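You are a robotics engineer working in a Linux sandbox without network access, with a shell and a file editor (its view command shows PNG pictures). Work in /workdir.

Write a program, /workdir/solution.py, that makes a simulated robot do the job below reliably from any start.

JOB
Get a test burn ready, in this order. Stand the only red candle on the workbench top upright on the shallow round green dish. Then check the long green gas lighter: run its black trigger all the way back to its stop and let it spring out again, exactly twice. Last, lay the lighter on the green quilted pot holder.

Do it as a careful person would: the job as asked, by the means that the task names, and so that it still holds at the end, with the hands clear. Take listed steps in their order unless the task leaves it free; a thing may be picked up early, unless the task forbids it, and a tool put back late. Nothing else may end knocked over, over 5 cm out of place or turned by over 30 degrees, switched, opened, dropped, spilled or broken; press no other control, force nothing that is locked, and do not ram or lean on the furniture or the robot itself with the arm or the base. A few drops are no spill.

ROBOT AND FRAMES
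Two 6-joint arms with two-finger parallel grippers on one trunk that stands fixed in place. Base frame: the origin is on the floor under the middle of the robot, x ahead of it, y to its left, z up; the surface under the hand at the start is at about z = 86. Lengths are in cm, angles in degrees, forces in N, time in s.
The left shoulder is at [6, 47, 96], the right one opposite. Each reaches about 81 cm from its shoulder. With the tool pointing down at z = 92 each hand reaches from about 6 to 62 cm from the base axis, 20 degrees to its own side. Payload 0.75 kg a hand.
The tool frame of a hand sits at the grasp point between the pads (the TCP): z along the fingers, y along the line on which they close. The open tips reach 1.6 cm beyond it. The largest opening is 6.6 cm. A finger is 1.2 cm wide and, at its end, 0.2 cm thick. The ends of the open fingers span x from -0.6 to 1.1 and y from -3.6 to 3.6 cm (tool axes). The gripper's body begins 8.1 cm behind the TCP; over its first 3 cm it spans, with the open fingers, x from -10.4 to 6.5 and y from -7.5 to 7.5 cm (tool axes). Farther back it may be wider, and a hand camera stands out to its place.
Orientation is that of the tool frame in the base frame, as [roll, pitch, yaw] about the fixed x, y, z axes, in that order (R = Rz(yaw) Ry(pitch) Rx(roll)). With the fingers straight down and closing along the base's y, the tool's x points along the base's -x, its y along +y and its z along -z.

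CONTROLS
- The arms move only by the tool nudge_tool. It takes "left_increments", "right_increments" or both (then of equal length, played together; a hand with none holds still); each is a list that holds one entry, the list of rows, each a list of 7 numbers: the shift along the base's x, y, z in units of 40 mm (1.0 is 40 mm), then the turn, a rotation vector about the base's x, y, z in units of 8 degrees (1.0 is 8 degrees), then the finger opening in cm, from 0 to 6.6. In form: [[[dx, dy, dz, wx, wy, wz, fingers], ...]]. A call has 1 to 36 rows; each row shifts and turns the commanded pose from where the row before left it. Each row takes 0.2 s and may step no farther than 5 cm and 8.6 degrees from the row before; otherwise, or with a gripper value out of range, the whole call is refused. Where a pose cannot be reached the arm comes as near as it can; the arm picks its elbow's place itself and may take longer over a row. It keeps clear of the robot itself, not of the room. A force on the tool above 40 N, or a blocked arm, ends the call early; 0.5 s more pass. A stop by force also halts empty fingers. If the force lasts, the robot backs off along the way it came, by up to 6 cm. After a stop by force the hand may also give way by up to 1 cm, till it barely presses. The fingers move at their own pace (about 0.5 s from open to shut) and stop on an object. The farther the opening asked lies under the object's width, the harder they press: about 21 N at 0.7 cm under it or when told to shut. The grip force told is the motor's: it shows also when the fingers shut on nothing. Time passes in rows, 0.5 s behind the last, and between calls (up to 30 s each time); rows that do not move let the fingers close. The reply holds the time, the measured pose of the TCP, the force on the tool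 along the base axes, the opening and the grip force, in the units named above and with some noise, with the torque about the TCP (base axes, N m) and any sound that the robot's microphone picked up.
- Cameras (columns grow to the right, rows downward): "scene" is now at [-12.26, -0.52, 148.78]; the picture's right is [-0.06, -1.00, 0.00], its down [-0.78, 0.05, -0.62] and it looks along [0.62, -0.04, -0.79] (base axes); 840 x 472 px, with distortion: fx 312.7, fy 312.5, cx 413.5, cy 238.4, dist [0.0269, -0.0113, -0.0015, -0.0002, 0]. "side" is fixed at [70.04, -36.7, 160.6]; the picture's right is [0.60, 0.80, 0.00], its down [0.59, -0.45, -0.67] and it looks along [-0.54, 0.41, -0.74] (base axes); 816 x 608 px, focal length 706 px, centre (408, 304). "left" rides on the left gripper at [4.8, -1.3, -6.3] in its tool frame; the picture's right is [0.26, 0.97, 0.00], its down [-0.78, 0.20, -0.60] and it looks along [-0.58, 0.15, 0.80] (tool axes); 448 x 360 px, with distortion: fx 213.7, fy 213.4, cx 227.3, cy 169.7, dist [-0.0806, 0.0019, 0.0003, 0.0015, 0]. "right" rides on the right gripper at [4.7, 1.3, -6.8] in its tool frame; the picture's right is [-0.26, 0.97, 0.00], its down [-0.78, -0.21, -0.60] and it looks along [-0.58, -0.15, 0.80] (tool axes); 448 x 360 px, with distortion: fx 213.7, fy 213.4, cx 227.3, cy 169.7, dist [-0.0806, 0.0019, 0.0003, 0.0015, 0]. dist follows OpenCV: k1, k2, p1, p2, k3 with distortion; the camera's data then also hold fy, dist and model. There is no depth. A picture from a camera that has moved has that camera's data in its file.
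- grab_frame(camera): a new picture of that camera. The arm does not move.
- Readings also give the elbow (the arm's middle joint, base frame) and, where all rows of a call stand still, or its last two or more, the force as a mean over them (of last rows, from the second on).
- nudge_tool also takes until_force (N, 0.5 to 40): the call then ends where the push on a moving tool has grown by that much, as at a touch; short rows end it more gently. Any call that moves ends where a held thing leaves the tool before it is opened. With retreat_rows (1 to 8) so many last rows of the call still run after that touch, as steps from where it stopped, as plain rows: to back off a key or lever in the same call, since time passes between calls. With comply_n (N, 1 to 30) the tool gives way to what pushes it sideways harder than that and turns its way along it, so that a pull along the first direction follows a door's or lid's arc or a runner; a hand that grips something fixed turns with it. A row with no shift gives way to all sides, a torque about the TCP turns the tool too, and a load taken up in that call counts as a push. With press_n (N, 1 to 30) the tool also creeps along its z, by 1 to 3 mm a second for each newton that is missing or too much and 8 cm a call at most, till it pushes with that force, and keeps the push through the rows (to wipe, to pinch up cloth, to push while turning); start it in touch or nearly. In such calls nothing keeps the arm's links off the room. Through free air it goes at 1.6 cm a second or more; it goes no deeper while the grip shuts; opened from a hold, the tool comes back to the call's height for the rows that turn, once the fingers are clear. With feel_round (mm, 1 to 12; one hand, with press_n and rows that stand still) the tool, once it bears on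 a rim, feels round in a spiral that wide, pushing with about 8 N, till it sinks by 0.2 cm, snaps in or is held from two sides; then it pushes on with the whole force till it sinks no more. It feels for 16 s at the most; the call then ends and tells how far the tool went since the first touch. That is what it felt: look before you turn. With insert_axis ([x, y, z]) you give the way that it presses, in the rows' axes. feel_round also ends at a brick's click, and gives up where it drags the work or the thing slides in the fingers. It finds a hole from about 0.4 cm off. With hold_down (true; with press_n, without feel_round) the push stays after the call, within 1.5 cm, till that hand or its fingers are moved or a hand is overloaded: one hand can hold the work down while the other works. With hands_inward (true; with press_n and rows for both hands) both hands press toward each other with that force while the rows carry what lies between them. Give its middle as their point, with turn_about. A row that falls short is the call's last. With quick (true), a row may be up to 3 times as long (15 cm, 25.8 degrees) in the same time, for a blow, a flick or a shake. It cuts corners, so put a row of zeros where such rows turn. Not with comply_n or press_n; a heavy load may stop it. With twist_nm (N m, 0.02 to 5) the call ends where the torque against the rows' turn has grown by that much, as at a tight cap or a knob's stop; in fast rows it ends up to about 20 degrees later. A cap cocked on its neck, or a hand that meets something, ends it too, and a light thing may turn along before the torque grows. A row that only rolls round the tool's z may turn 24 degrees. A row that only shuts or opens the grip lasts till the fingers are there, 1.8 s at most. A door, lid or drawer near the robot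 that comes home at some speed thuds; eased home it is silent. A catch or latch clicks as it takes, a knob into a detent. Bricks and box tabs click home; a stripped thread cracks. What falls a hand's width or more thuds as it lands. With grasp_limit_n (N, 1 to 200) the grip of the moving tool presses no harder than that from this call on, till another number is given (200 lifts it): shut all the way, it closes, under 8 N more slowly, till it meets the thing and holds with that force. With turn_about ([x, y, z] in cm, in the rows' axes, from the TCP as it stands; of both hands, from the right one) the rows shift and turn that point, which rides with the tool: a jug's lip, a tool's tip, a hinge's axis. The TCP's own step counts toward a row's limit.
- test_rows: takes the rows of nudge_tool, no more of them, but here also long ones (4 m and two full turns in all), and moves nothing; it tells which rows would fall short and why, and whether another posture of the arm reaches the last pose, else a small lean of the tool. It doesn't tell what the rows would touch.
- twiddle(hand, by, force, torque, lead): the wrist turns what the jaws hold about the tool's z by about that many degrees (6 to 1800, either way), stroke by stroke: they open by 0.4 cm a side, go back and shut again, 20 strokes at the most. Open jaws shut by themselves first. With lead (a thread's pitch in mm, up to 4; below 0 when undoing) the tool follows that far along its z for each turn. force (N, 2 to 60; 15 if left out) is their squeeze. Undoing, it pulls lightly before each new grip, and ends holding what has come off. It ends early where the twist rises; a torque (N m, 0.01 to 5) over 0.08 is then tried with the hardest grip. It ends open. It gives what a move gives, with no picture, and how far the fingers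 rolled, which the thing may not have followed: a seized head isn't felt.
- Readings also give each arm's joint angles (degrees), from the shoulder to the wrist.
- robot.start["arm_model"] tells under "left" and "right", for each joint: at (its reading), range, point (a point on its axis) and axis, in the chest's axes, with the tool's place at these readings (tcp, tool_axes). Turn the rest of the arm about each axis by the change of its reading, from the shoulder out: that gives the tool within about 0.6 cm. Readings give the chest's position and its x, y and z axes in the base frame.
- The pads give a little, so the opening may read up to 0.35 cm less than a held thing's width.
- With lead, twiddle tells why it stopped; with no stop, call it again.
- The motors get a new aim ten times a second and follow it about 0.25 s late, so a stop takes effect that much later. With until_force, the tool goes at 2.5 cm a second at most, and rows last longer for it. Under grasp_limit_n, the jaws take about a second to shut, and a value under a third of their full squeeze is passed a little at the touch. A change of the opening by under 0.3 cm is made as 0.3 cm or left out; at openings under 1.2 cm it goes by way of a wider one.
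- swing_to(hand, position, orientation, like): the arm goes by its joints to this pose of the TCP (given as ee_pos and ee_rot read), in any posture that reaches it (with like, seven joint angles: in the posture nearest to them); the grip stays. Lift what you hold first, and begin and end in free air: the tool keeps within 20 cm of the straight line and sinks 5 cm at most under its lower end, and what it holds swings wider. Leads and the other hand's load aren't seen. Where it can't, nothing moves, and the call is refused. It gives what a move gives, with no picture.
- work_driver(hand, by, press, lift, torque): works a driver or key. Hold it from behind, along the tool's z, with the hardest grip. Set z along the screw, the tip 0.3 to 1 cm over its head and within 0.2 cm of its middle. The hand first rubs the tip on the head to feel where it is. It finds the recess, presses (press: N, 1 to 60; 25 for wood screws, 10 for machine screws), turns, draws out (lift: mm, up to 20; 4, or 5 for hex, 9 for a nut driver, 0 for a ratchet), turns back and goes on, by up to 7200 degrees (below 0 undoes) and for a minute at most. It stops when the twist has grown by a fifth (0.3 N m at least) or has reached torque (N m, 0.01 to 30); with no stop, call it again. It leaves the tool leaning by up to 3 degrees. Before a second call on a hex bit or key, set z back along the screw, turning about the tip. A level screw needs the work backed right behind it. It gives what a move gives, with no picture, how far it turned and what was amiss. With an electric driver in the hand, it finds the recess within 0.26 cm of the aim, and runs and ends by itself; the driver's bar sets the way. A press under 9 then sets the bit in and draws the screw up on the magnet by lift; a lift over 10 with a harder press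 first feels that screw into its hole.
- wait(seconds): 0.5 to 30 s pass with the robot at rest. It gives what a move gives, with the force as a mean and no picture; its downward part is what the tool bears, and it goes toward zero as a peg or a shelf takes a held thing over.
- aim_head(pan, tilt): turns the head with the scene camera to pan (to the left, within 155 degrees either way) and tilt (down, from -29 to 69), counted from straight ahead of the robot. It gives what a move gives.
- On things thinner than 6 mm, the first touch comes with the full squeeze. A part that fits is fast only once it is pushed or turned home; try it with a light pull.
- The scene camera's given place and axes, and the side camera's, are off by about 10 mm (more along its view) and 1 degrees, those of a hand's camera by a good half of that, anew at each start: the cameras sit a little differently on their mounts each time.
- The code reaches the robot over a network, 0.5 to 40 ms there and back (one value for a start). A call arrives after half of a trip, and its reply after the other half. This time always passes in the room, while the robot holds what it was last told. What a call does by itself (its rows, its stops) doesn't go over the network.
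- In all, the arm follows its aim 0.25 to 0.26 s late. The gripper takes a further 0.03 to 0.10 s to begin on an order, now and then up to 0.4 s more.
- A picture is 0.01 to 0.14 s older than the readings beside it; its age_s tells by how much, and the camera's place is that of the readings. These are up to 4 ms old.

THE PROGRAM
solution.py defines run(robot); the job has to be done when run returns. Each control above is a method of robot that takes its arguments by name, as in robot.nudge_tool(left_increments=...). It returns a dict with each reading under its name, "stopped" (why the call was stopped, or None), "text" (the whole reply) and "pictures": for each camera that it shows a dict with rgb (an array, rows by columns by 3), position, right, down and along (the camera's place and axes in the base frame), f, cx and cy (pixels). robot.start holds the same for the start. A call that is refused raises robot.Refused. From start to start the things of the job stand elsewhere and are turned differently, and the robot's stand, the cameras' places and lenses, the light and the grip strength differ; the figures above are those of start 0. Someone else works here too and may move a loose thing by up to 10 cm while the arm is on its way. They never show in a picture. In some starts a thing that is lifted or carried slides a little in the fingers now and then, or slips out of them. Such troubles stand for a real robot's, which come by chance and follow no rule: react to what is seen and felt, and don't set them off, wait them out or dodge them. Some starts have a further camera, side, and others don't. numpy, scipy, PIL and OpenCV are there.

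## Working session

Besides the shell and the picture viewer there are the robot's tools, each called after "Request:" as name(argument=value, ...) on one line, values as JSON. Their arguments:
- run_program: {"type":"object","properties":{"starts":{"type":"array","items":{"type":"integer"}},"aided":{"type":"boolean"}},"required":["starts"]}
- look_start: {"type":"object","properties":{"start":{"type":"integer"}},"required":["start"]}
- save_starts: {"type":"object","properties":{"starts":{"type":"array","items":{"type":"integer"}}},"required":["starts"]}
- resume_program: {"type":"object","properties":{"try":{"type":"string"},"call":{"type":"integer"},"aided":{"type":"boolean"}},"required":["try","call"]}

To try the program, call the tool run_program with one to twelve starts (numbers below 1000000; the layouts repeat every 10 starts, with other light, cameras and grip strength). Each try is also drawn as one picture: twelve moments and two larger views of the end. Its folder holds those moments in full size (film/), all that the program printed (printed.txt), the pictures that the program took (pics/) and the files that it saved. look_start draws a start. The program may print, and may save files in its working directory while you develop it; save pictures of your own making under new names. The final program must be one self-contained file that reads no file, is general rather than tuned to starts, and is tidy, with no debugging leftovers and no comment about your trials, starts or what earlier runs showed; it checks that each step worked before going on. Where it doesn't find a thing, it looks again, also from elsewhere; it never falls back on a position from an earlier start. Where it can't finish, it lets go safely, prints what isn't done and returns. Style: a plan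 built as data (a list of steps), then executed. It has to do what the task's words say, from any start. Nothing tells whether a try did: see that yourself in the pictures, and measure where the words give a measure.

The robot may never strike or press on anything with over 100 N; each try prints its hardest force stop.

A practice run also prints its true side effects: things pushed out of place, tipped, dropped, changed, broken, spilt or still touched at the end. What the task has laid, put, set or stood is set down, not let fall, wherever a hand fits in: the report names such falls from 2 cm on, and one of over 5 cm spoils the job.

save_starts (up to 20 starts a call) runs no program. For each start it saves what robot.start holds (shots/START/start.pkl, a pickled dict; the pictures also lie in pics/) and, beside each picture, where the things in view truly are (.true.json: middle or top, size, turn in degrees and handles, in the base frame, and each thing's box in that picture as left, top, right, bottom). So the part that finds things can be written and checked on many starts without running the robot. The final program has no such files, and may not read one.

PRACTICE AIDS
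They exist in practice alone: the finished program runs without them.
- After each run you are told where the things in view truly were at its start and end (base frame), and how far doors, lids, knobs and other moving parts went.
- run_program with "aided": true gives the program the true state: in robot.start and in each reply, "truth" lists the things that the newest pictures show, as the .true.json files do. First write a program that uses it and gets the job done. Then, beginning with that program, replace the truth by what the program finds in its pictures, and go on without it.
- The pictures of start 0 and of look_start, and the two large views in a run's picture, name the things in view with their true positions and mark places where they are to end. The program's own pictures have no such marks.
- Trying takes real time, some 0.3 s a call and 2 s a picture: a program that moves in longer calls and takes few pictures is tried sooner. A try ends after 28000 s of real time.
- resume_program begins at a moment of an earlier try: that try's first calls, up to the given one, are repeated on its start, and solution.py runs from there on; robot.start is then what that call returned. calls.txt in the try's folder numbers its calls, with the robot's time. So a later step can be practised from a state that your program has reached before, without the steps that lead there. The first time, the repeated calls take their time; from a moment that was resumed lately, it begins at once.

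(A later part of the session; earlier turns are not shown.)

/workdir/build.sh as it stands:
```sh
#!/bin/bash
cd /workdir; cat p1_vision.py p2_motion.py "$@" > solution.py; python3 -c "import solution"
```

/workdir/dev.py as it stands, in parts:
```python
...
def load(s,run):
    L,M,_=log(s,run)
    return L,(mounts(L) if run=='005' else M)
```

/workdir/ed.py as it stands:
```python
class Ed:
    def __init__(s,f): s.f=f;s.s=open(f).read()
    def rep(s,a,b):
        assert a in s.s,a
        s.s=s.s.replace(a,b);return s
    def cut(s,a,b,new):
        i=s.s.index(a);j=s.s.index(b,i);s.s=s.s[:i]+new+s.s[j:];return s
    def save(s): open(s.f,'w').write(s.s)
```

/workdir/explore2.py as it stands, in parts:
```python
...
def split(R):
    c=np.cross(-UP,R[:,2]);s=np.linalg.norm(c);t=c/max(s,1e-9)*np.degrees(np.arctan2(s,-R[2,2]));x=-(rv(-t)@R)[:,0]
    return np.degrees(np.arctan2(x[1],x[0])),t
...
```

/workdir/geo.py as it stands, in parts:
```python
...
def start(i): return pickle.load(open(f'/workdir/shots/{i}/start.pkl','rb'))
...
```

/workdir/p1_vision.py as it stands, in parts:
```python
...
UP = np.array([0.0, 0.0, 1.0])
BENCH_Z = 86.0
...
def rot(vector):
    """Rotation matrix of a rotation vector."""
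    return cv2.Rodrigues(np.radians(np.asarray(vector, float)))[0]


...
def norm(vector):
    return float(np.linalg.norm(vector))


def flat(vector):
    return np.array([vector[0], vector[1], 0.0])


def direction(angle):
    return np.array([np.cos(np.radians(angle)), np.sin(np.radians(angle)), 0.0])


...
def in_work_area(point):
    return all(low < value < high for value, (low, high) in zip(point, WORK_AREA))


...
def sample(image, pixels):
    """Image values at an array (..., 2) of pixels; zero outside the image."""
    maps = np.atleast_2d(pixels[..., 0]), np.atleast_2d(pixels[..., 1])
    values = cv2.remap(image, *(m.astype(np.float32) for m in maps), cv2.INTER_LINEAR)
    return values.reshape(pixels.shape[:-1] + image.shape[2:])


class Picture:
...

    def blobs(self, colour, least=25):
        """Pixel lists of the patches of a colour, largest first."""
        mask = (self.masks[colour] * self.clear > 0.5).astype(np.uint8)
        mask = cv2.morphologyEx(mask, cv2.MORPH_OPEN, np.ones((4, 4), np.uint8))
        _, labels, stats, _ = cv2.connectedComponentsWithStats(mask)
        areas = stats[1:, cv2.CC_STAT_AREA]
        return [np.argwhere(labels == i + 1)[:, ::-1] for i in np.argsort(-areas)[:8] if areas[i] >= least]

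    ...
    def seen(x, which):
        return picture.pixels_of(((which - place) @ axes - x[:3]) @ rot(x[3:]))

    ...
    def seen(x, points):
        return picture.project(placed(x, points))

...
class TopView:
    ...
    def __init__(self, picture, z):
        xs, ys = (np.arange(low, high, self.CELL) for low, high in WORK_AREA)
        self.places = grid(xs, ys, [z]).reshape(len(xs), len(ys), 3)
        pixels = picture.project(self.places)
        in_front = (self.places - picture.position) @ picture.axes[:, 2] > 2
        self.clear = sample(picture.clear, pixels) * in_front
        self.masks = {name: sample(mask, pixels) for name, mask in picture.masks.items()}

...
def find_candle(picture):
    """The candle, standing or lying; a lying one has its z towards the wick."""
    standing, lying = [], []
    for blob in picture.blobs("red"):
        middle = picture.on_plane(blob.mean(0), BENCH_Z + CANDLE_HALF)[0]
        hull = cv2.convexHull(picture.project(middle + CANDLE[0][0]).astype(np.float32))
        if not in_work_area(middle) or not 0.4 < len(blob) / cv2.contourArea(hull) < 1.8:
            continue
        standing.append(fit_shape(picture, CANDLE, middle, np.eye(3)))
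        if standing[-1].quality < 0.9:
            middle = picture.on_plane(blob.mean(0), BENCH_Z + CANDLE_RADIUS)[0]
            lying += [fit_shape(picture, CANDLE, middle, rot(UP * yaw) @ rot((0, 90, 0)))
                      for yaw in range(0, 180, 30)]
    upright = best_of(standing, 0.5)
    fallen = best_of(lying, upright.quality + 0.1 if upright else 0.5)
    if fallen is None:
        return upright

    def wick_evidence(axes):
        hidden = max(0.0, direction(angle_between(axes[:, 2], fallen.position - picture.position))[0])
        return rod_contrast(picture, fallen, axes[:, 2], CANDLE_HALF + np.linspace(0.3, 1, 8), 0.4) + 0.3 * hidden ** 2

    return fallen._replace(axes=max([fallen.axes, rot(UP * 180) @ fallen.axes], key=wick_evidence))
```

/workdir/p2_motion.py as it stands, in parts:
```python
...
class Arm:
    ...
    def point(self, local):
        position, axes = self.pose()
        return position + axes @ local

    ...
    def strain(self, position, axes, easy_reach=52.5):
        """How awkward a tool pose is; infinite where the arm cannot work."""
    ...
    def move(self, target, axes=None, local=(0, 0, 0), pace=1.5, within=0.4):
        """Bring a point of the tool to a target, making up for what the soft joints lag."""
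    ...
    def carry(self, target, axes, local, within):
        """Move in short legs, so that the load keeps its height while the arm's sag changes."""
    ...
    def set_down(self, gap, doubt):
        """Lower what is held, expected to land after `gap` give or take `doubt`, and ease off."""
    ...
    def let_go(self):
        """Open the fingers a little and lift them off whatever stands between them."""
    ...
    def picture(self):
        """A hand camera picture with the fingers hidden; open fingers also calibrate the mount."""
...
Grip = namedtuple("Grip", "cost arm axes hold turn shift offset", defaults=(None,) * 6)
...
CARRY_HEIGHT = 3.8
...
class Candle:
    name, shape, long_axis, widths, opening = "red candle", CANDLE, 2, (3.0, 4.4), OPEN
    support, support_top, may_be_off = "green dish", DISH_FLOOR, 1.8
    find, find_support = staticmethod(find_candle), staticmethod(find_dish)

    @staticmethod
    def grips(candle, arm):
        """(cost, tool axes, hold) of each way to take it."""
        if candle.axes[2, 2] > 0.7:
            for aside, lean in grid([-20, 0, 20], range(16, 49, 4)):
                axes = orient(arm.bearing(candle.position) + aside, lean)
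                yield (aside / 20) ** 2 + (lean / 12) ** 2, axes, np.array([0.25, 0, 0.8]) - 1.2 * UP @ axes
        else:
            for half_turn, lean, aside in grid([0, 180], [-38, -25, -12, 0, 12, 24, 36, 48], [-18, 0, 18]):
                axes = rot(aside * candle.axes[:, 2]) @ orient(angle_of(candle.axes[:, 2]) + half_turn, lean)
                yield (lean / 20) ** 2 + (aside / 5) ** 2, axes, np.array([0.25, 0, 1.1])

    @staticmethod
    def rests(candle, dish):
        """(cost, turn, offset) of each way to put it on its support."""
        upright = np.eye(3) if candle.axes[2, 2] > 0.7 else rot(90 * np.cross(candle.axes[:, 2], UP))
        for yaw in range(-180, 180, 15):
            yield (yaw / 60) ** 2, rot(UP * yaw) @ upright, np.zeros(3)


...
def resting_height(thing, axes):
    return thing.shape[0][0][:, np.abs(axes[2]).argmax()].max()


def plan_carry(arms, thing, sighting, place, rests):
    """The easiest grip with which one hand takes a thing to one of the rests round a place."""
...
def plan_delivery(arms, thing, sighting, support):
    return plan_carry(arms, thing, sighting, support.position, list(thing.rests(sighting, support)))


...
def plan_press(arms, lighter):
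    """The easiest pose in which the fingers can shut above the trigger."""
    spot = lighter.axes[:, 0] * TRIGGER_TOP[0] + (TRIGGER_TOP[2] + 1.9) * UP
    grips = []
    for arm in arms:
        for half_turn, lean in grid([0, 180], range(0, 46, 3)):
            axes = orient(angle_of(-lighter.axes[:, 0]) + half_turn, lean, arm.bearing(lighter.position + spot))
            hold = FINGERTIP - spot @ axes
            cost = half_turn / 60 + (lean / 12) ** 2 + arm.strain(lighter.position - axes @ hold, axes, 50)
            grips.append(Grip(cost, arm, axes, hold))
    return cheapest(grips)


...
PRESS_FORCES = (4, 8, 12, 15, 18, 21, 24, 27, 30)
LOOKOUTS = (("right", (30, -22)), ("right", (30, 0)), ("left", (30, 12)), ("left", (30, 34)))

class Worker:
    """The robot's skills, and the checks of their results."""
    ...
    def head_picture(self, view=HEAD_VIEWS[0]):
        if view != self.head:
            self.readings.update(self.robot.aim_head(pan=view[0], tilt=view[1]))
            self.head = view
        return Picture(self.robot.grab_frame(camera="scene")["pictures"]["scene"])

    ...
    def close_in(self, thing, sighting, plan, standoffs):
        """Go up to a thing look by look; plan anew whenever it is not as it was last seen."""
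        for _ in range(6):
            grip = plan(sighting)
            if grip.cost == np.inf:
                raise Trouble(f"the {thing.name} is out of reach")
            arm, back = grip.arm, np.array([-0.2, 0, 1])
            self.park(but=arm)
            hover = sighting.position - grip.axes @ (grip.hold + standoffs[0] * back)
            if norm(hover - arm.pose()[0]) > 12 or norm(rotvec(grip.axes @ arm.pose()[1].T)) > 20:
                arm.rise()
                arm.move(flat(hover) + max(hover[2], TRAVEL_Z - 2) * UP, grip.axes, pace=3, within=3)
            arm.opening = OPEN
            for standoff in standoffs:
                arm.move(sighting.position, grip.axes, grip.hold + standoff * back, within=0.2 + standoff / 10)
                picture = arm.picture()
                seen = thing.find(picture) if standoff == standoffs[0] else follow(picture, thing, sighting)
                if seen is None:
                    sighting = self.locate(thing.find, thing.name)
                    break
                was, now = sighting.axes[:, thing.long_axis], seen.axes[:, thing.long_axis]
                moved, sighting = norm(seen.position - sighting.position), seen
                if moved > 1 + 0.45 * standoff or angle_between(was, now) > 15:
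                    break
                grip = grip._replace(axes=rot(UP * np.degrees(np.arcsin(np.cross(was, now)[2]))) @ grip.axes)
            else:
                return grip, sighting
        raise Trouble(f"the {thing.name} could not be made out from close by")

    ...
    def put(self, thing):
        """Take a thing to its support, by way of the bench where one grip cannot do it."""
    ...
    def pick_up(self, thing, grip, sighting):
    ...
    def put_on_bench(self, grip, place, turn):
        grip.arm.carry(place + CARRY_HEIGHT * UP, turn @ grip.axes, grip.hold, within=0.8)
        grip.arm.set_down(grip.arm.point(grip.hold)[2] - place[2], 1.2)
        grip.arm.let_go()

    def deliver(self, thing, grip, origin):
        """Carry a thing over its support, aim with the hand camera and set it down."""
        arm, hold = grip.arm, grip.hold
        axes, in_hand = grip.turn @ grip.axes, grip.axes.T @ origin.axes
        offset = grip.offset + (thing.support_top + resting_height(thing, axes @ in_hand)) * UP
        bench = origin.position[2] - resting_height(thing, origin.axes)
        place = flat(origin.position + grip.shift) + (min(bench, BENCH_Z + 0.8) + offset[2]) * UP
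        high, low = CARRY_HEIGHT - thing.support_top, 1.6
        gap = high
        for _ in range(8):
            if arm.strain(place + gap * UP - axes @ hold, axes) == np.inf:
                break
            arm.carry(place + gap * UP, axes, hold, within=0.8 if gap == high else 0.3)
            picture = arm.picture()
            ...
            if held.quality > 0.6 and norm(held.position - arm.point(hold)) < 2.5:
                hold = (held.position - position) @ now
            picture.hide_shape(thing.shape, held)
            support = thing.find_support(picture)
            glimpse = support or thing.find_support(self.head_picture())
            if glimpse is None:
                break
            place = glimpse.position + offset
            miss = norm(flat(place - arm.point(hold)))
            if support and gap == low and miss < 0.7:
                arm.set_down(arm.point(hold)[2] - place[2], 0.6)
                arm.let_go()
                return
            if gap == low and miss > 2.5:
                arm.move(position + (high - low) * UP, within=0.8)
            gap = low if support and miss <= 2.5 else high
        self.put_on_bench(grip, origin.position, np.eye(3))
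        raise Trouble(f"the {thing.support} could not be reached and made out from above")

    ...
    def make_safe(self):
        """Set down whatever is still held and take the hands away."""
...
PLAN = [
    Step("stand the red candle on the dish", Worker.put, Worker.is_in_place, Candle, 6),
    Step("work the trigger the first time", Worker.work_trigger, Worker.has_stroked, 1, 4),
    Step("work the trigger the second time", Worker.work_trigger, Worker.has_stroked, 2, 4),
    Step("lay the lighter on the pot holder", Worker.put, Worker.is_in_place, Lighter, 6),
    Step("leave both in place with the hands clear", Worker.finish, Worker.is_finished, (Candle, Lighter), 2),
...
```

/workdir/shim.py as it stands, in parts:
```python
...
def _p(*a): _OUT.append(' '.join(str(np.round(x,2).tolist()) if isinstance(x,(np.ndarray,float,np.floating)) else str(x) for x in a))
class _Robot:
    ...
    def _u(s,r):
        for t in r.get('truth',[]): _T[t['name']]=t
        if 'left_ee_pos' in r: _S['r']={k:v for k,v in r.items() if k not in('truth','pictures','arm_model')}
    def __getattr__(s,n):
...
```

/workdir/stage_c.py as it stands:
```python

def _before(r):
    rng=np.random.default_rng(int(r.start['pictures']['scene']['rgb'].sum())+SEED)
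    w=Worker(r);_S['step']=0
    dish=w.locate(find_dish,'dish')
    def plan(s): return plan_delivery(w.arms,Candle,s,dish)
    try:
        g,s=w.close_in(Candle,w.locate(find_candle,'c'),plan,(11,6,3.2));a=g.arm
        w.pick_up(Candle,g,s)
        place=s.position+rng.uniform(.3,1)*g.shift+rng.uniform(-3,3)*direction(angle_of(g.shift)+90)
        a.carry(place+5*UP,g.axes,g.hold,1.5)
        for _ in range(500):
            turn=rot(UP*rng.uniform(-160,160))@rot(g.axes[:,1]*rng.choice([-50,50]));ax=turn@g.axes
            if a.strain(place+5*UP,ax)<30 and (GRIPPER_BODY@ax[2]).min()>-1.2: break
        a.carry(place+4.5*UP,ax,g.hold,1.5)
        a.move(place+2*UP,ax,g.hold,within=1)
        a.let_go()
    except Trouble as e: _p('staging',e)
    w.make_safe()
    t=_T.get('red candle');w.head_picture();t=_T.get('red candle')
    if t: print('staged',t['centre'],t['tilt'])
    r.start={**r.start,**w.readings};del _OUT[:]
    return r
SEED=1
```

```bash
cd /workdir && cat > /tmp/e.py <<'EOF'
import sys;sys.path.insert(0,'/workdir')
from ed import Ed
Ed('p1_vision.py').rep('''    def blobs(self''','''    def covers(self, points):
        """Whether points are ahead and, for a hand camera, near enough to be told apart."""
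        rays = points - self.position
        return (rays @ self.axes[:, 2] > 2) & (np.linalg.norm(rays, axis=-1) < (200 if self.pivot is None else 36))

    def blobs(self''').rep('''        in_front = (self.places - picture.position) @ picture.axes[:, 2] > 2
        self.clear = sample(picture.clear, pixels) * in_front
''','''        self.clear = sample(picture.clear, pixels) * picture.covers(self.places)
''').rep('''        if not in_work_area(middle) or not 0.4 < len(blob) / cv2.contourArea(hull) < 1.8:''','''        if not (in_work_area(middle) and picture.covers(middle) and 0.4 < len(blob) / cv2.contourArea(hull) < 1.8):''').save()
Ed('p2_motion.py').rep('''                grip = grip._replace(axes=rot(UP * np.degrees(np.arcsin(np.cross(was, now)[2]))) @ grip.axes)
''','''                swivel = rot(UP * np.degrees(np.arcsin(np.cross(was, now)[2])))
                grip = grip._replace(axes=swivel @ grip.axes, turn=grip.turn @ swivel.T)
''').rep("grips.append(Grip(cost, arm, axes, hold))","grips.append(Grip(cost, arm, axes, hold, np.eye(3)))").cut('''        bench = origin.position[2] - resting''','''            picture = arm.picture()
            position, now''','''        bench = min(origin.position[2] - resting_height(thing, origin.axes), BENCH_Z + 0.8)
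        if grip.turn[2, 2] < 0.7:  # tipping the hand over changes the error of its height reading
            bench = BENCH_Z + 1.2
        place = flat(origin.position + grip.shift) + (bench + offset[2]) * UP
        for_a_view = -6 * flat(axes[:, 2]) * (axes[2, 0] < 0)
        high, low = (CARRY_HEIGHT - thing.support_top) * UP + for_a_view, 1.6 * UP
        hover = high
        for _ in range(8):
            if arm.strain(place + hover - axes @ hold, axes) == np.inf:
                break
            arm.carry(place + hover, axes, hold, within=0.8 if hover is high else 0.3)
''').cut('''            miss = norm(flat(place - arm.point(hold)))''','''        self.put_on_bench(grip, origin''','''            miss = norm(flat(place + hover - arm.point(hold)))
            if support and hover is low and miss < 0.7:
                arm.set_down(arm.point(hold)[2] - place[2], 0.6)
                arm.let_go()
                return
            if hover is low and miss > 2.5:
                arm.move(position + high - low, within=0.8)
            hover = low if support and miss <= 2.5 else high
''').rep('''LOOKOUTS = (("right", (30, -22)), ("right", (30, 0)), ("left", (30, 12)), ("left", (30, 34)))''','''LOOKOUTS = (("right", (40, -24)), ("right", (36, -4)), ("left", (38, 14)), ("left", (40, 34)))''').save()
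EOF
python3 /tmp/e.py; ./build.sh shim.py stage_c.py; python3 - <<'EOF'
from dev import *
import glob
o=[]
for d in glob.glob('runs/01[013]_start*'):
    L,M=load(int(d.split('start')[1]),d[5:8])
    if d.endswith('013_start16'): continue
    for l in L:
        if l['cam']!='scene':
            for n,v in l.get('found',{}).items():
                if v: o.append(round(V.norm(v[0]-l['p']['position'])))
print(sorted(o)[-25:])
EOF
```

```text
[24, 24, 24, 24, 24, 24, 24, 24, 24, 24, 24, 24, 24, 24, 24, 24, 24, 25, 25, 25, 51, 60, 67, 68, 76]
```

Request:
run_program(starts=[11,15,17,19,20,23], aided=true)

```text
start 11: the program ran to its end; ended at 219 s after 203 calls; force stops 0; side effects: none; picture: runs/014_start11/film.png
truly, at the start (base frame, cm): red candle middle [35.8, -24.5, 89.2], turned -10.0 degrees; candle dish middle [24.5, -31.7, 86.8], turned -179.0 degrees; lighter trigger middle [33.2, -2.2, 88.4], slid to -0.0 (shut 0.0, open 0.5); long gas lighter middle [32.8, -3.9, 87.0], turned 167.0 degrees; pot holder middle [33.4, 30.0, 86.6], turned 10.0 degrees; wicked tealight cup middle [44.4, 3.5, 87.3], turned -90.0 degrees; kitchen scale tare button middle [42.0, -30.1, 87.9], slid to -0.0 (shut 0.0, open 0.2); wicked tealight cup middle [44.8, -2.3, 87.3], turned -90.0 degrees; wicked tealight cup middle [50.6, 3.5, 87.3], turned -90.0 degrees; kitchen scale middle [50.9, -25.0, 86.9], turned -93.0 degrees; wicked tealight cup middle [51.0, -2.3, 87.3], turned -90.0 degrees; nail middle [52.7, 15.2, 90.2], turned -90.0 degrees; nail middle [52.7, 20.8, 90.2], turned -90.0 degrees; silicone candle mould middle [55.5, 18.0, 89.4], turned -90.0 degrees; nail middle [58.3, 15.2, 90.2], turned -90.0 degrees; packing drawer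 middle [43.2, -0.1, 73.1], slid to 0.0 (shut 0.0, open 38.0)
truly, at the end (base frame, cm): red candle middle [25.4, -32.0, 89.7], turned 77.0 degrees; candle dish middle [24.5, -31.7, 86.8], turned -179.0 degrees; lighter trigger middle [33.5, 28.1, 89.4], slid to -0.0 (shut 0.0, open 0.5); long gas lighter middle [32.6, 26.8, 88.0], turned 145.0 degrees; pot holder middle [33.4, 30.0, 86.6], turned 10.0 degrees; enamel saucepan middle [60.6, 64.5, 90.4], turned 52.0 degrees; tool drawer middle [43.2, 59.7, 73.1], slid to 0.0 (shut 0.0, open 38.0); kitchen scale tare button middle [42.0, -30.1, 87.9], slid to -0.0 (shut 0.0, open 0.2)
truly, parts that move: lighter trigger slides from 0 (shut) to 5 (open) mm: -0 at the start, -0 to 5 on the way, -0 at the end; kitchen scale tare button slides from 0 (shut) to 2 (open) mm: -0 at the start, -0 to -0 on the way, -0 at the end; packing drawer slides from 0 (shut) to 380 (open) mm: 0 at the start, 0 to 0 on the way, 0 at the end; tool drawer slides from 0 (shut) to 380 (open) mm: 0 at the start, 0 to 0 on the way, 0 at the end
staged [24.1, -29.6, 88.4] 90
Done.

start 15: the program ran to its end; ended at 184 s after 178 calls; force stops 0; side effects: none; picture: runs/014_start15/film.png
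truly, at the start (base frame, cm): red candle middle [55.2, -7.0, 89.2], turned 96.0 degrees; candle dish middle [39.8, -18.0, 86.8], turned -97.0 degrees; lighter trigger middle [40.3, 11.4, 88.4], slid to -0.0 (shut 0.0, open 0.5); long gas lighter middle [41.5, 10.2, 87.0], turned -135.0 degrees; pot holder middle [42.5, 39.2, 86.6], turned -68.0 degrees; wicked tealight cup middle [55.5, 8.5, 87.3], turned -90.0 degrees; wicked tealight cup middle [55.9, 2.7, 87.3], turned -90.0 degrees; nail middle [62.7, 20.2, 90.2], turned -90.0 degrees; nail middle [62.7, 25.8, 90.2], turned -90.0 degrees; wicked tealight cup middle [61.7, 8.5, 87.3], turned -90.0 degrees; silicone candle mould middle [65.5, 23.0, 89.4], turned -90.0 degrees; wicked tealight cup middle [62.1, 2.7, 87.3], turned -90.0 degrees; nail middle [68.3, 20.2, 90.2], turned -90.0 degrees; nail middle [68.3, 25.8, 90.2], turned -90.0 degrees; fourth mould cavity middle [68.3, 20.2, 87.1], slid to -0.0 (shut 0.0, open 0.0); packing drawer middle [53.2, 4.9, 73.1], slid to 0.0 (shut 0.0, open 38.0)
truly, at the end (base frame, cm): red candle middle [39.8, -17.7, 89.7], turned 93.0 degrees; candle dish middle [39.8, -18.0, 86.8], turned -97.0 degrees; lighter trigger middle [41.0, 39.3, 89.4], slid to -0.0 (shut 0.0, open 0.5); long gas lighter middle [40.7, 37.6, 88.1], turned 167.0 degrees; pot holder middle [42.5, 39.2, 86.6], turned -68.0 degrees; tool drawer middle [53.2, 64.7, 73.1], slid to 0.0 (shut 0.0, open 38.0); enamel saucepan middle [70.6, 69.5, 90.4], turned 52.0 degrees
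truly, parts that move: lighter trigger slides from 0 (shut) to 5 (open) mm: -0 at the start, -0 to 5 on the way, -0 at the end; fourth mould cavity slides from 0 (shut) to 0 (open) mm: -0 at the start, -0 to -0 on the way, -0 at the end; packing drawer slides from 0 (shut) to 380 (open) mm: 0 at the start, 0 to 0 on the way, 0 at the end; tool drawer slides from 0 (shut) to 380 (open) mm: 0 at the start, 0 to 0 on the way, 0 at the end; kitchen scale tare button slides from 0 (shut) to 2 (open) mm: -0 at the start, -0 to -0 on the way, -0 at the end
staged [43.2, -9.6, 89.2] 0
Done.

start 17: the program ran to its end; ended at 199 s after 185 calls; force stops 0; side effects: none; picture: runs/014_start17/film.png
truly, at the start (base frame, cm): red candle middle [48.3, -2.6, 89.2], turned 32.0 degrees; candle dish middle [34.7, -17.4, 86.8], turned -122.0 degrees; lighter trigger middle [32.7, 2.1, 88.4], slid to -0.0 (shut 0.0, open 0.5); long gas lighter middle [32.2, 3.7, 87.0], turned 18.0 degrees; pot holder middle [44.2, 42.4, 86.6], turned -3.0 degrees; nail middle [57.7, 25.2, 90.2], turned -90.0 degrees; wicked tealight cup middle [56.5, 10.5, 87.3], turned -90.0 degrees; nail middle [57.7, 30.8, 90.2], turned -90.0 degrees; second mould cavity middle [57.7, 25.2, 87.1], slid to -0.0 (shut 0.0, open 0.0); wicked tealight cup middle [56.9, 4.7, 87.3], turned -90.0 degrees; silicone candle mould middle [60.5, 28.0, 89.4], turned -90.0 degrees; first mould cavity middle [57.7, 30.8, 87.1], slid to -0.0 (shut 0.0, open 0.0); nail middle [63.3, 25.2, 90.2], turned -90.0 degrees; nail middle [63.3, 30.8, 90.2], turned -90.0 degrees; wicked tealight cup middle [62.7, 10.5, 87.3], turned -90.0 degrees; fourth mould cavity middle [63.3, 25.2, 87.1], slid to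 -0.0 (shut 0.0, open 0.0)
truly, at the end (base frame, cm): red candle middle [34.8, -17.6, 89.7], turned 147.0 degrees; candle dish middle [34.7, -17.4, 86.8], turned -122.0 degrees; lighter trigger middle [43.8, 41.0, 89.5], slid to -0.0 (shut 0.0, open 0.5); long gas lighter middle [42.7, 42.3, 88.1], turned 41.0 degrees; pot holder middle [44.2, 42.4, 86.6], turned -3.0 degrees; enamel saucepan middle [65.6, 74.5, 90.4], turned 52.0 degrees; tool drawer middle [48.3, 69.7, 73.1], slid to 0.0 (shut 0.0, open 38.0)
truly, parts that move: lighter trigger slides from 0 (shut) to 5 (open) mm: -0 at the start, -0 to 5 on the way, -0 at the end; second mould cavity slides from 0 (shut) to 0 (open) mm: -0 at the start, -0 to -0 on the way, -0 at the end; first mould cavity slides from 0 (shut) to 0 (open) mm: -0 at the start, -0 to -0 on the way, -0 at the end; fourth mould cavity slides from 0 (shut) to 0 (open) mm: -0 at the start, -0 to -0 on the way, -0 at the end; tool drawer slides from 0 (shut) to 380 (open) mm: 0 at the start, 0 to 0 on the way, 0 at the end; kitchen scale tare button slides from 0 (shut) to 2 (open) mm: -0 at the start, -0 to -0 on the way, -0 at the end; packing drawer slides from 0 (shut) to 380 (open) mm: 0 at the start, 0 to 0 on the way, 0 at the end; third mould cavity slides from 0 (shut) to 0 (open) mm: -0 at the start, -0 to -0 on the way, -0 at the end
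staged [40.1, -10.7, 87.9] 90
Done.

start 19: the program ran to its end; ended at 70 s after 76 calls; force stops 3, the hardest at 40 N; side effects: red candle tipped; red candle was dropped, not set down; picture: runs/014_start19/film.png
truly, at the start (base frame, cm): red candle middle [46.7, 9.1, 89.2], turned 27.0 degrees; candle dish middle [36.9, -13.8, 86.8], turned 168.0 degrees; lighter trigger middle [33.5, 7.6, 88.4], slid to -0.0 (shut 0.0, open 0.5); long gas lighter middle [34.5, 6.2, 87.0], turned -145.0 degrees; pot holder middle [42.5, 31.6, 86.6], turned 170.0 degrees; nail middle [57.7, 25.2, 90.2], turned -90.0 degrees; nail middle [57.7, 30.8, 90.2], turned -90.0 degrees; second mould cavity middle [57.7, 25.2, 87.1], slid to -0.0 (shut 0.0, open 0.0); first mould cavity middle [57.7, 30.8, 87.1], slid to -0.0 (shut 0.0, open 0.0); silicone candle mould middle [60.5, 28.0, 89.4], turned -90.0 degrees; nail middle [63.3, 25.2, 90.2], turned -90.0 degrees; wicked tealight cup middle [59.9, 13.5, 87.3], turned -90.0 degrees; nail middle [63.3, 30.8, 90.2], turned -90.0 degrees; fourth mould cavity middle [63.3, 25.2, 87.1], slid to -0.0 (shut 0.0, open 0.0); third mould cavity middle [63.3, 30.8, 87.1], slid to -0.0 (shut 0.0, open 0.0); wicked tealight cup middle [60.3, 7.7, 87.3], turned -90.0 degrees
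truly, at the end (base frame, cm): red candle middle [67.7, 2.0, 87.9], turned -160.0 degrees; candle dish middle [36.9, -13.8, 86.8], turned 168.0 degrees; lighter trigger middle [33.5, 7.6, 88.4], slid to -0.0 (shut 0.0, open 0.5); long gas lighter middle [34.5, 6.2, 87.0], turned -145.0 degrees; pot holder middle [42.5, 31.6, 86.6], turned 170.0 degrees; enamel saucepan middle [65.6, 74.5, 90.4], turned 52.0 degrees; tool drawer middle [48.2, 69.7, 73.1], slid to 0.0 (shut 0.0, open 38.0)
truly, parts that move: lighter trigger slides from 0 (shut) to 5 (open) mm: -0 at the start, -0 to -0 on the way, -0 at the end; second mould cavity slides from 0 (shut) to 0 (open) mm: -0 at the start, -0 to -0 on the way, -0 at the end; first mould cavity slides from 0 (shut) to 0 (open) mm: -0 at the start, -0 to -0 on the way, -0 at the end; fourth mould cavity slides from 0 (shut) to 0 (open) mm: -0 at the start, -0 to -0 on the way, -0 at the end; third mould cavity slides from 0 (shut) to 0 (open) mm: -0 at the start, -0 to -0 on the way, -0 at the end; tool drawer slides from 0 (shut) to 380 (open) mm: 0 at the start, 0 to 0 on the way, 0 at the end; kitchen scale tare button slides from 0 (shut) to 2 (open) mm: -0 at the start, -0 to -0 on the way, -0 at the end; packing drawer slides from 0 (shut) to 380 (open) mm: 0 at the start, 0 to 0 on the way, 0 at the end
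staged [67.7, 2.0, 87.9] 90
Trying to stand the red candle on the dish: the red candle is out of reach
Trying to stand the red candle on the dish: the red candle is out of reach
Trying to stand the red candle on the dish: the red candle is out of reach
Trying to stand the red candle on the dish: the red candle is out of reach
Trying to stand the red candle on the dish: the red candle is out of reach
Trying to stand the red candle on the dish: the red candle is out of reach
Not done: stand the red candle on the dish; work the trigger the first time; work the trigger the second time; lay the lighter on the pot holder; leave both in place with the hands clear

start 20: the program ran to its end; ended at 201 s after 182 calls; force stops 0; side effects: none; picture: runs/014_start20/film.png
truly, at the start (base frame, cm): red candle middle [44.3, 0.7, 89.2], turned 28.0 degrees; candle dish middle [30.1, -22.3, 86.8], turned -101.0 degrees; lighter trigger middle [26.6, 0.3, 88.4], slid to -0.0 (shut 0.0, open 0.5); long gas lighter middle [26.0, 1.9, 87.0], turned 19.0 degrees; pot holder middle [32.0, 31.9, 86.6], turned 73.0 degrees; nail middle [52.7, 15.2, 90.2], turned -90.0 degrees; nail middle [52.7, 20.8, 90.2], turned -90.0 degrees; wicked tealight cup middle [51.5, 8.6, 87.3], turned -90.0 degrees; silicone candle mould middle [55.5, 18.0, 89.4], turned -90.0 degrees; nail middle [58.3, 15.2, 90.2], turned -90.0 degrees; wicked tealight cup middle [51.9, 2.8, 87.3], turned -90.0 degrees; nail middle [58.3, 20.8, 90.2], turned -90.0 degrees; kitchen scale tare button middle [49.1, -24.9, 87.9], slid to -0.0 (shut 0.0, open 0.2); wicked tealight cup middle [57.7, 8.6, 87.3], turned -90.0 degrees; wicked tealight cup middle [58.1, 2.8, 87.3], turned -90.0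 degrees; kitchen scale middle [58.0, -19.9, 86.9], turned -93.0 degrees
truly, at the end (base frame, cm): red candle middle [29.9, -22.3, 89.7], turned 149.0 degrees; candle dish middle [30.1, -22.3, 86.8], turned -102.0 degrees; lighter trigger middle [33.3, 32.4, 89.5], slid to -0.0 (shut 0.0, open 0.5); long gas lighter middle [32.3, 33.9, 88.1], turned 33.0 degrees; pot holder middle [32.0, 31.9, 86.6], turned 73.0 degrees; enamel saucepan middle [60.6, 64.5, 90.4], turned 52.0 degrees; tool drawer middle [43.2, 59.7, 73.1], slid to 0.0 (shut 0.0, open 38.0)
truly, parts that move: lighter trigger slides from 0 (shut) to 5 (open) mm: -0 at the start, -0 to 5 on the way, -0 at the end; kitchen scale tare button slides from 0 (shut) to 2 (open) mm: -0 at the start, -0 to -0 on the way, -0 at the end; tool drawer slides from 0 (shut) to 380 (open) mm: 0 at the start, 0 to 0 on the way, 0 at the end; packing drawer slides from 0 (shut) to 380 (open) mm: 0 at the start, 0 to 0 on the way, 0 at the end
staged [38.5, -8.9, 87.9] 90
Done.

start 23: the program ran to its end; ended at 207 s after 175 calls; force stops 0; side effects: none; picture: runs/014_start23/film.png
truly, at the start (base frame, cm): red candle middle [46.4, 0.1, 89.2], turned 80.0 degrees; candle dish middle [31.6, -19.4, 86.8], turned 133.0 degrees; lighter trigger middle [37.3, -0.8, 88.4], slid to -0.0 (shut 0.0, open 0.5); long gas lighter middle [37.2, 0.9, 87.0], turned 2.0 degrees; pot holder middle [40.4, 42.5, 86.6], turned 29.0 degrees; wicked tealight cup middle [50.3, 13.5, 87.3], turned -90.0 degrees; wicked tealight cup middle [50.7, 7.7, 87.3], turned -90.0 degrees; kitchen scale tare button middle [47.9, -20.1, 87.9], slid to -0.0 (shut 0.0, open 0.2); nail middle [57.7, 25.2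, 90.2], turned -90.0 degrees; wicked tealight cup middle [56.5, 13.5, 87.3], turned -90.0 degrees; wicked tealight cup middle [56.9, 7.7, 87.3], turned -90.0 degrees; nail middle [57.7, 30.8, 90.2], turned -90.0 degrees; kitchen scale middle [56.8, -15.0, 86.9], turned -93.0 degrees; silicone candle mould middle [60.5, 28.0, 89.4], turned -90.0 degrees; nail middle [63.3, 25.2, 90.2], turned -90.0 degrees; packing drawer middle [48.2, 9.9, 73.1], slid to 0.0 (shut 0.0, open 38.0)
truly, at the end (base frame, cm): red candle middle [32.0, -19.6, 89.7], turned -115.0 degrees; candle dish middle [31.6, -19.4, 86.8], turned 133.0 degrees; lighter trigger middle [41.3, 42.1, 89.5], slid to -0.0 (shut 0.0, open 0.5); long gas lighter middle [41.7, 43.8, 88.1], turned -11.0 degrees; pot holder middle [40.4, 42.5, 86.6], turned 29.0 degrees; enamel saucepan middle [65.6, 74.5, 90.4], turned 52.0 degrees; tool drawer middle [48.3, 69.7, 73.1], slid to 0.0 (shut 0.0, open 38.0)
truly, parts that move: lighter trigger slides from 0 (shut) to 5 (open) mm: -0 at the start, -0 to 5 on the way, -0 at the end; kitchen scale tare button slides from 0 (shut) to 2 (open) mm: -0 at the start, -0 to -0 on the way, -0 at the end; packing drawer slides from 0 (shut) to 380 (open) mm: 0 at the start, 0 to 0 on the way, 0 at the end; tool drawer slides from 0 (shut) to 380 (open) mm: 0 at the start, 0 to 0 on the way, 0 at the end
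staged [32.0, -17.3, 88.4] 90
Done.
```

```bash
cd /workdir && ls runs/014_start19; sed -n 17,36p runs/014_start19/calls.txt | cut -c1-220; python3 rep.py 014 | cut -c1-300
```

```text
calls.txt
film
film.png
log.pkl
out.txt
pics
printed.txt
solution.py
17 19.0 s grab_frame
18 20.5 s nudge_tool
19 21.8 s nudge_tool
20 23.0 s nudge_tool
21 24.2 s nudge_tool
22 25.9 s nudge_tool
23 27.9 s nudge_tool
24 29.1 s nudge_tool
25 31.0 s nudge_tool
26 32.3 s nudge_tool
27 33.3 s nudge_tool
28 34.0 s nudge_tool
29 34.7 s nudge_tool
30 35.7 s nudge_tool
31 36.6 s nudge_tool
32 37.5 s nudge_tool
33 38.7 s nudge_tool
34 39.6 s nudge_tool
35 40.6 s nudge_tool
36 41.6 s nudge_tool
014_start11 r38/90 r12/17 l18/134 l15/129 l8/129  [c12 f15 e18 F27 d0.2 t0] [c12 f15 e18 F28 d0.1 t0] q {'dish': 0.78, 'cand': 0.79, 'gas': 0.56, 'hold': 0.6} carry [5.6 4.4] rel [0.1, 0.0] Fmax 27 [] [1.0, 0.9210526315789473]
014_start15 r16/0 l9/0 l6/-2 l0/0  [c8 f12 e15 F23 d0.1 t0] [c8 f12 e15 F21 d0.1 t0] q {'dish': 0.76, 'cand': 0.72, 'gas': 0.71, 'hold': 0.62} carry [4.3 3.9] rel [0.0, 0.0] Fmax 21 [] [1.0, 1.0]
014_start17 r38/137 l9/-11 l12/-10 l12/-12  [c8 f12 e15 F23 d0.0 t0] [c12 f12 e18 F25 d0.1 t0] q {'dish': 0.87, 'cand': 0.79, 'gas': 0.63, 'hold': 0.59} carry [4.9 4.2] rel [0.0, 0.0] Fmax 24 [] [1.0, 0.9736842105263158]
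014_start19   q {'dish': 0.88, 'cand': 1.0, 'gas': 1.0} carry [0 0] rel [] Fmax 8 [] [1.0, 1.0]
014_start20 r0/-17 r48/-26 r9/-131 r9/-133 l12/-5  [c8 f15 e18 F29 d0.0 t0] [c12 f15 e18 F28 d0.1 t0] q {'dish': 0.51, 'cand': 0.81, 'gas': 0.6, 'hold': 0.67} carry [5.7 4.3] rel [0.0, 0.0] Fmax 27 [] [0.9868421052631579, 1.0]
014_start23 r38/111 l24/-31 l24/-32 l32/-38  [c12 f18 e21 F30 d0.1 t0] [c12 f18 e24 F35 d0.2 t0] q {'dish': 0.78, 'cand': 0.8, 'gas': 0.8, 'hold': 0.53} carry [5.4 4.9] rel [0.0, 0.1] Fmax 24 [] [0.9868421052631579, 1.0]
```

View /workdir/runs/014_start19/film.png

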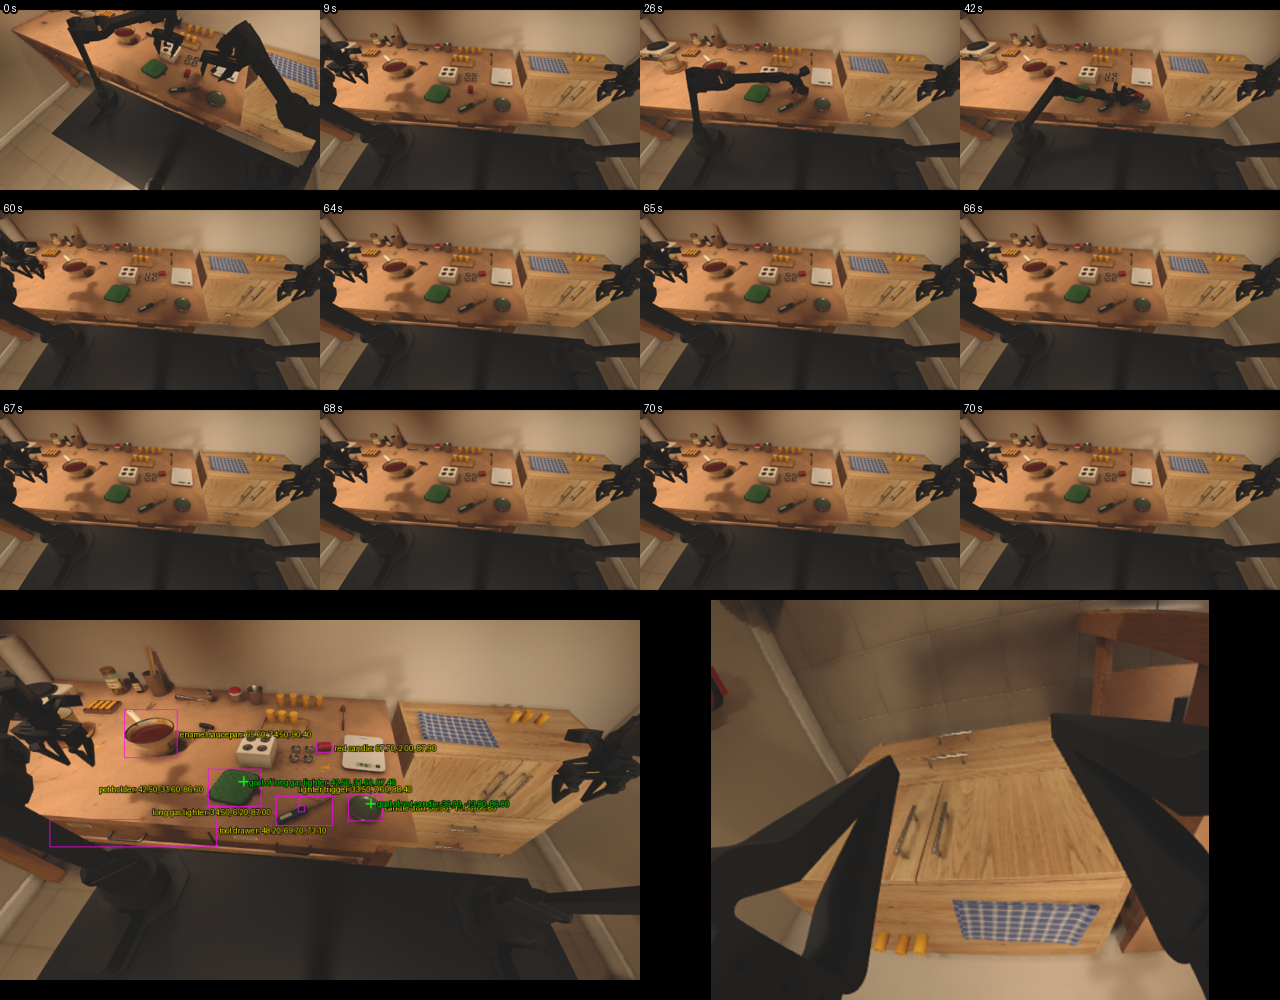

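```bash
cd /workdir && cat > stage_l.py <<'EOF'

_LAY={26.0:0,32.8:1,26.1:2,37.2:3,41.6:4,41.5:5,30.3:6,32.2:7,28.1:8,34.5:9}
MODES={0:'roll shift',1:'far',2:'roll look',3:'far shift',4:'roll shift',5:'shift',6:'look',7:'roll shift',8:'roll',9:'shift'}
def _before(r):
    rng=np.random.default_rng(int(r.start['pictures']['scene']['rgb'].sum()))
    modes=MODES[_LAY[round(_T['long gas lighter']['centre'][0],1)]].split();put=Worker.put;loc=Worker.locate;seen=set()
    def stage(w):
        h=loc(w,find_holder,'h')
        if 'roll' in modes:
            g,s=w.close_in(Lighter,loc(w,find_lighter,'l'),lambda s:plan_delivery(w.arms,Lighter,s,h),(11,6,3.2));a=g.arm
            w.pick_up(Lighter,g,s);place=s.position+rng.uniform(.2,1)*g.shift
            a.carry(place+4*UP,g.axes,g.hold,1.5)
            ax=min((rot(k*s.axes[:,0])@g.axes for k in(-58,58)),key=lambda ax:norm(place-20*ax[:,2]-a.shoulder))
            a.carry(place+6*UP,ax,g.hold,1.5);a.let_go()
        else:
            g,s=w.close_in(Lighter,loc(w,find_lighter,'l'),lambda s:plan_carry(w.arms[1:],Lighter,s,s.position+[2,-7 if s.axes[1,0]>0 else -12,0],[(0,np.eye(3),np.zeros(3))]),(11,6,3.2))
            w.pick_up(Lighter,g,s);w.put_on_bench(g,s.position+g.shift,g.turn)
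    def p2(w,thing):
        if thing is Lighter and 'l' not in seen and {'roll','far'}&set(modes):
            seen.add('l')
            try: stage(w)
            except Trouble as e: print('staging',e)
            w.make_safe();w.head_picture();t=_T['long gas lighter'];print('staged',t['centre'],t['tilt']);_p('STAGED')
        return put(w,thing)
    def l2(w,find,name):
        if 'look' in modes and name not in seen and name!='lighter' or 'look' in modes and w.strokes==0 and name=='lighter':
            seen.add(name);return loc(w,lambda p:None if p.pivot is None else find(p),name)
        s=loc(w,find,name)
        if 'shift' in modes and name not in seen and name in('green dish','pot holder'):
            seen.add(name);d=9*direction(rng.uniform(70,290));print('shift',d.round());return s._replace(position=s.position+d)
        return s
    Worker.locate=l2
    PLAN[3]=PLAN[3]._replace(action=p2)
    return r
EOF
./build.sh shim.py stage_l.py
```

```text
(no output)
```

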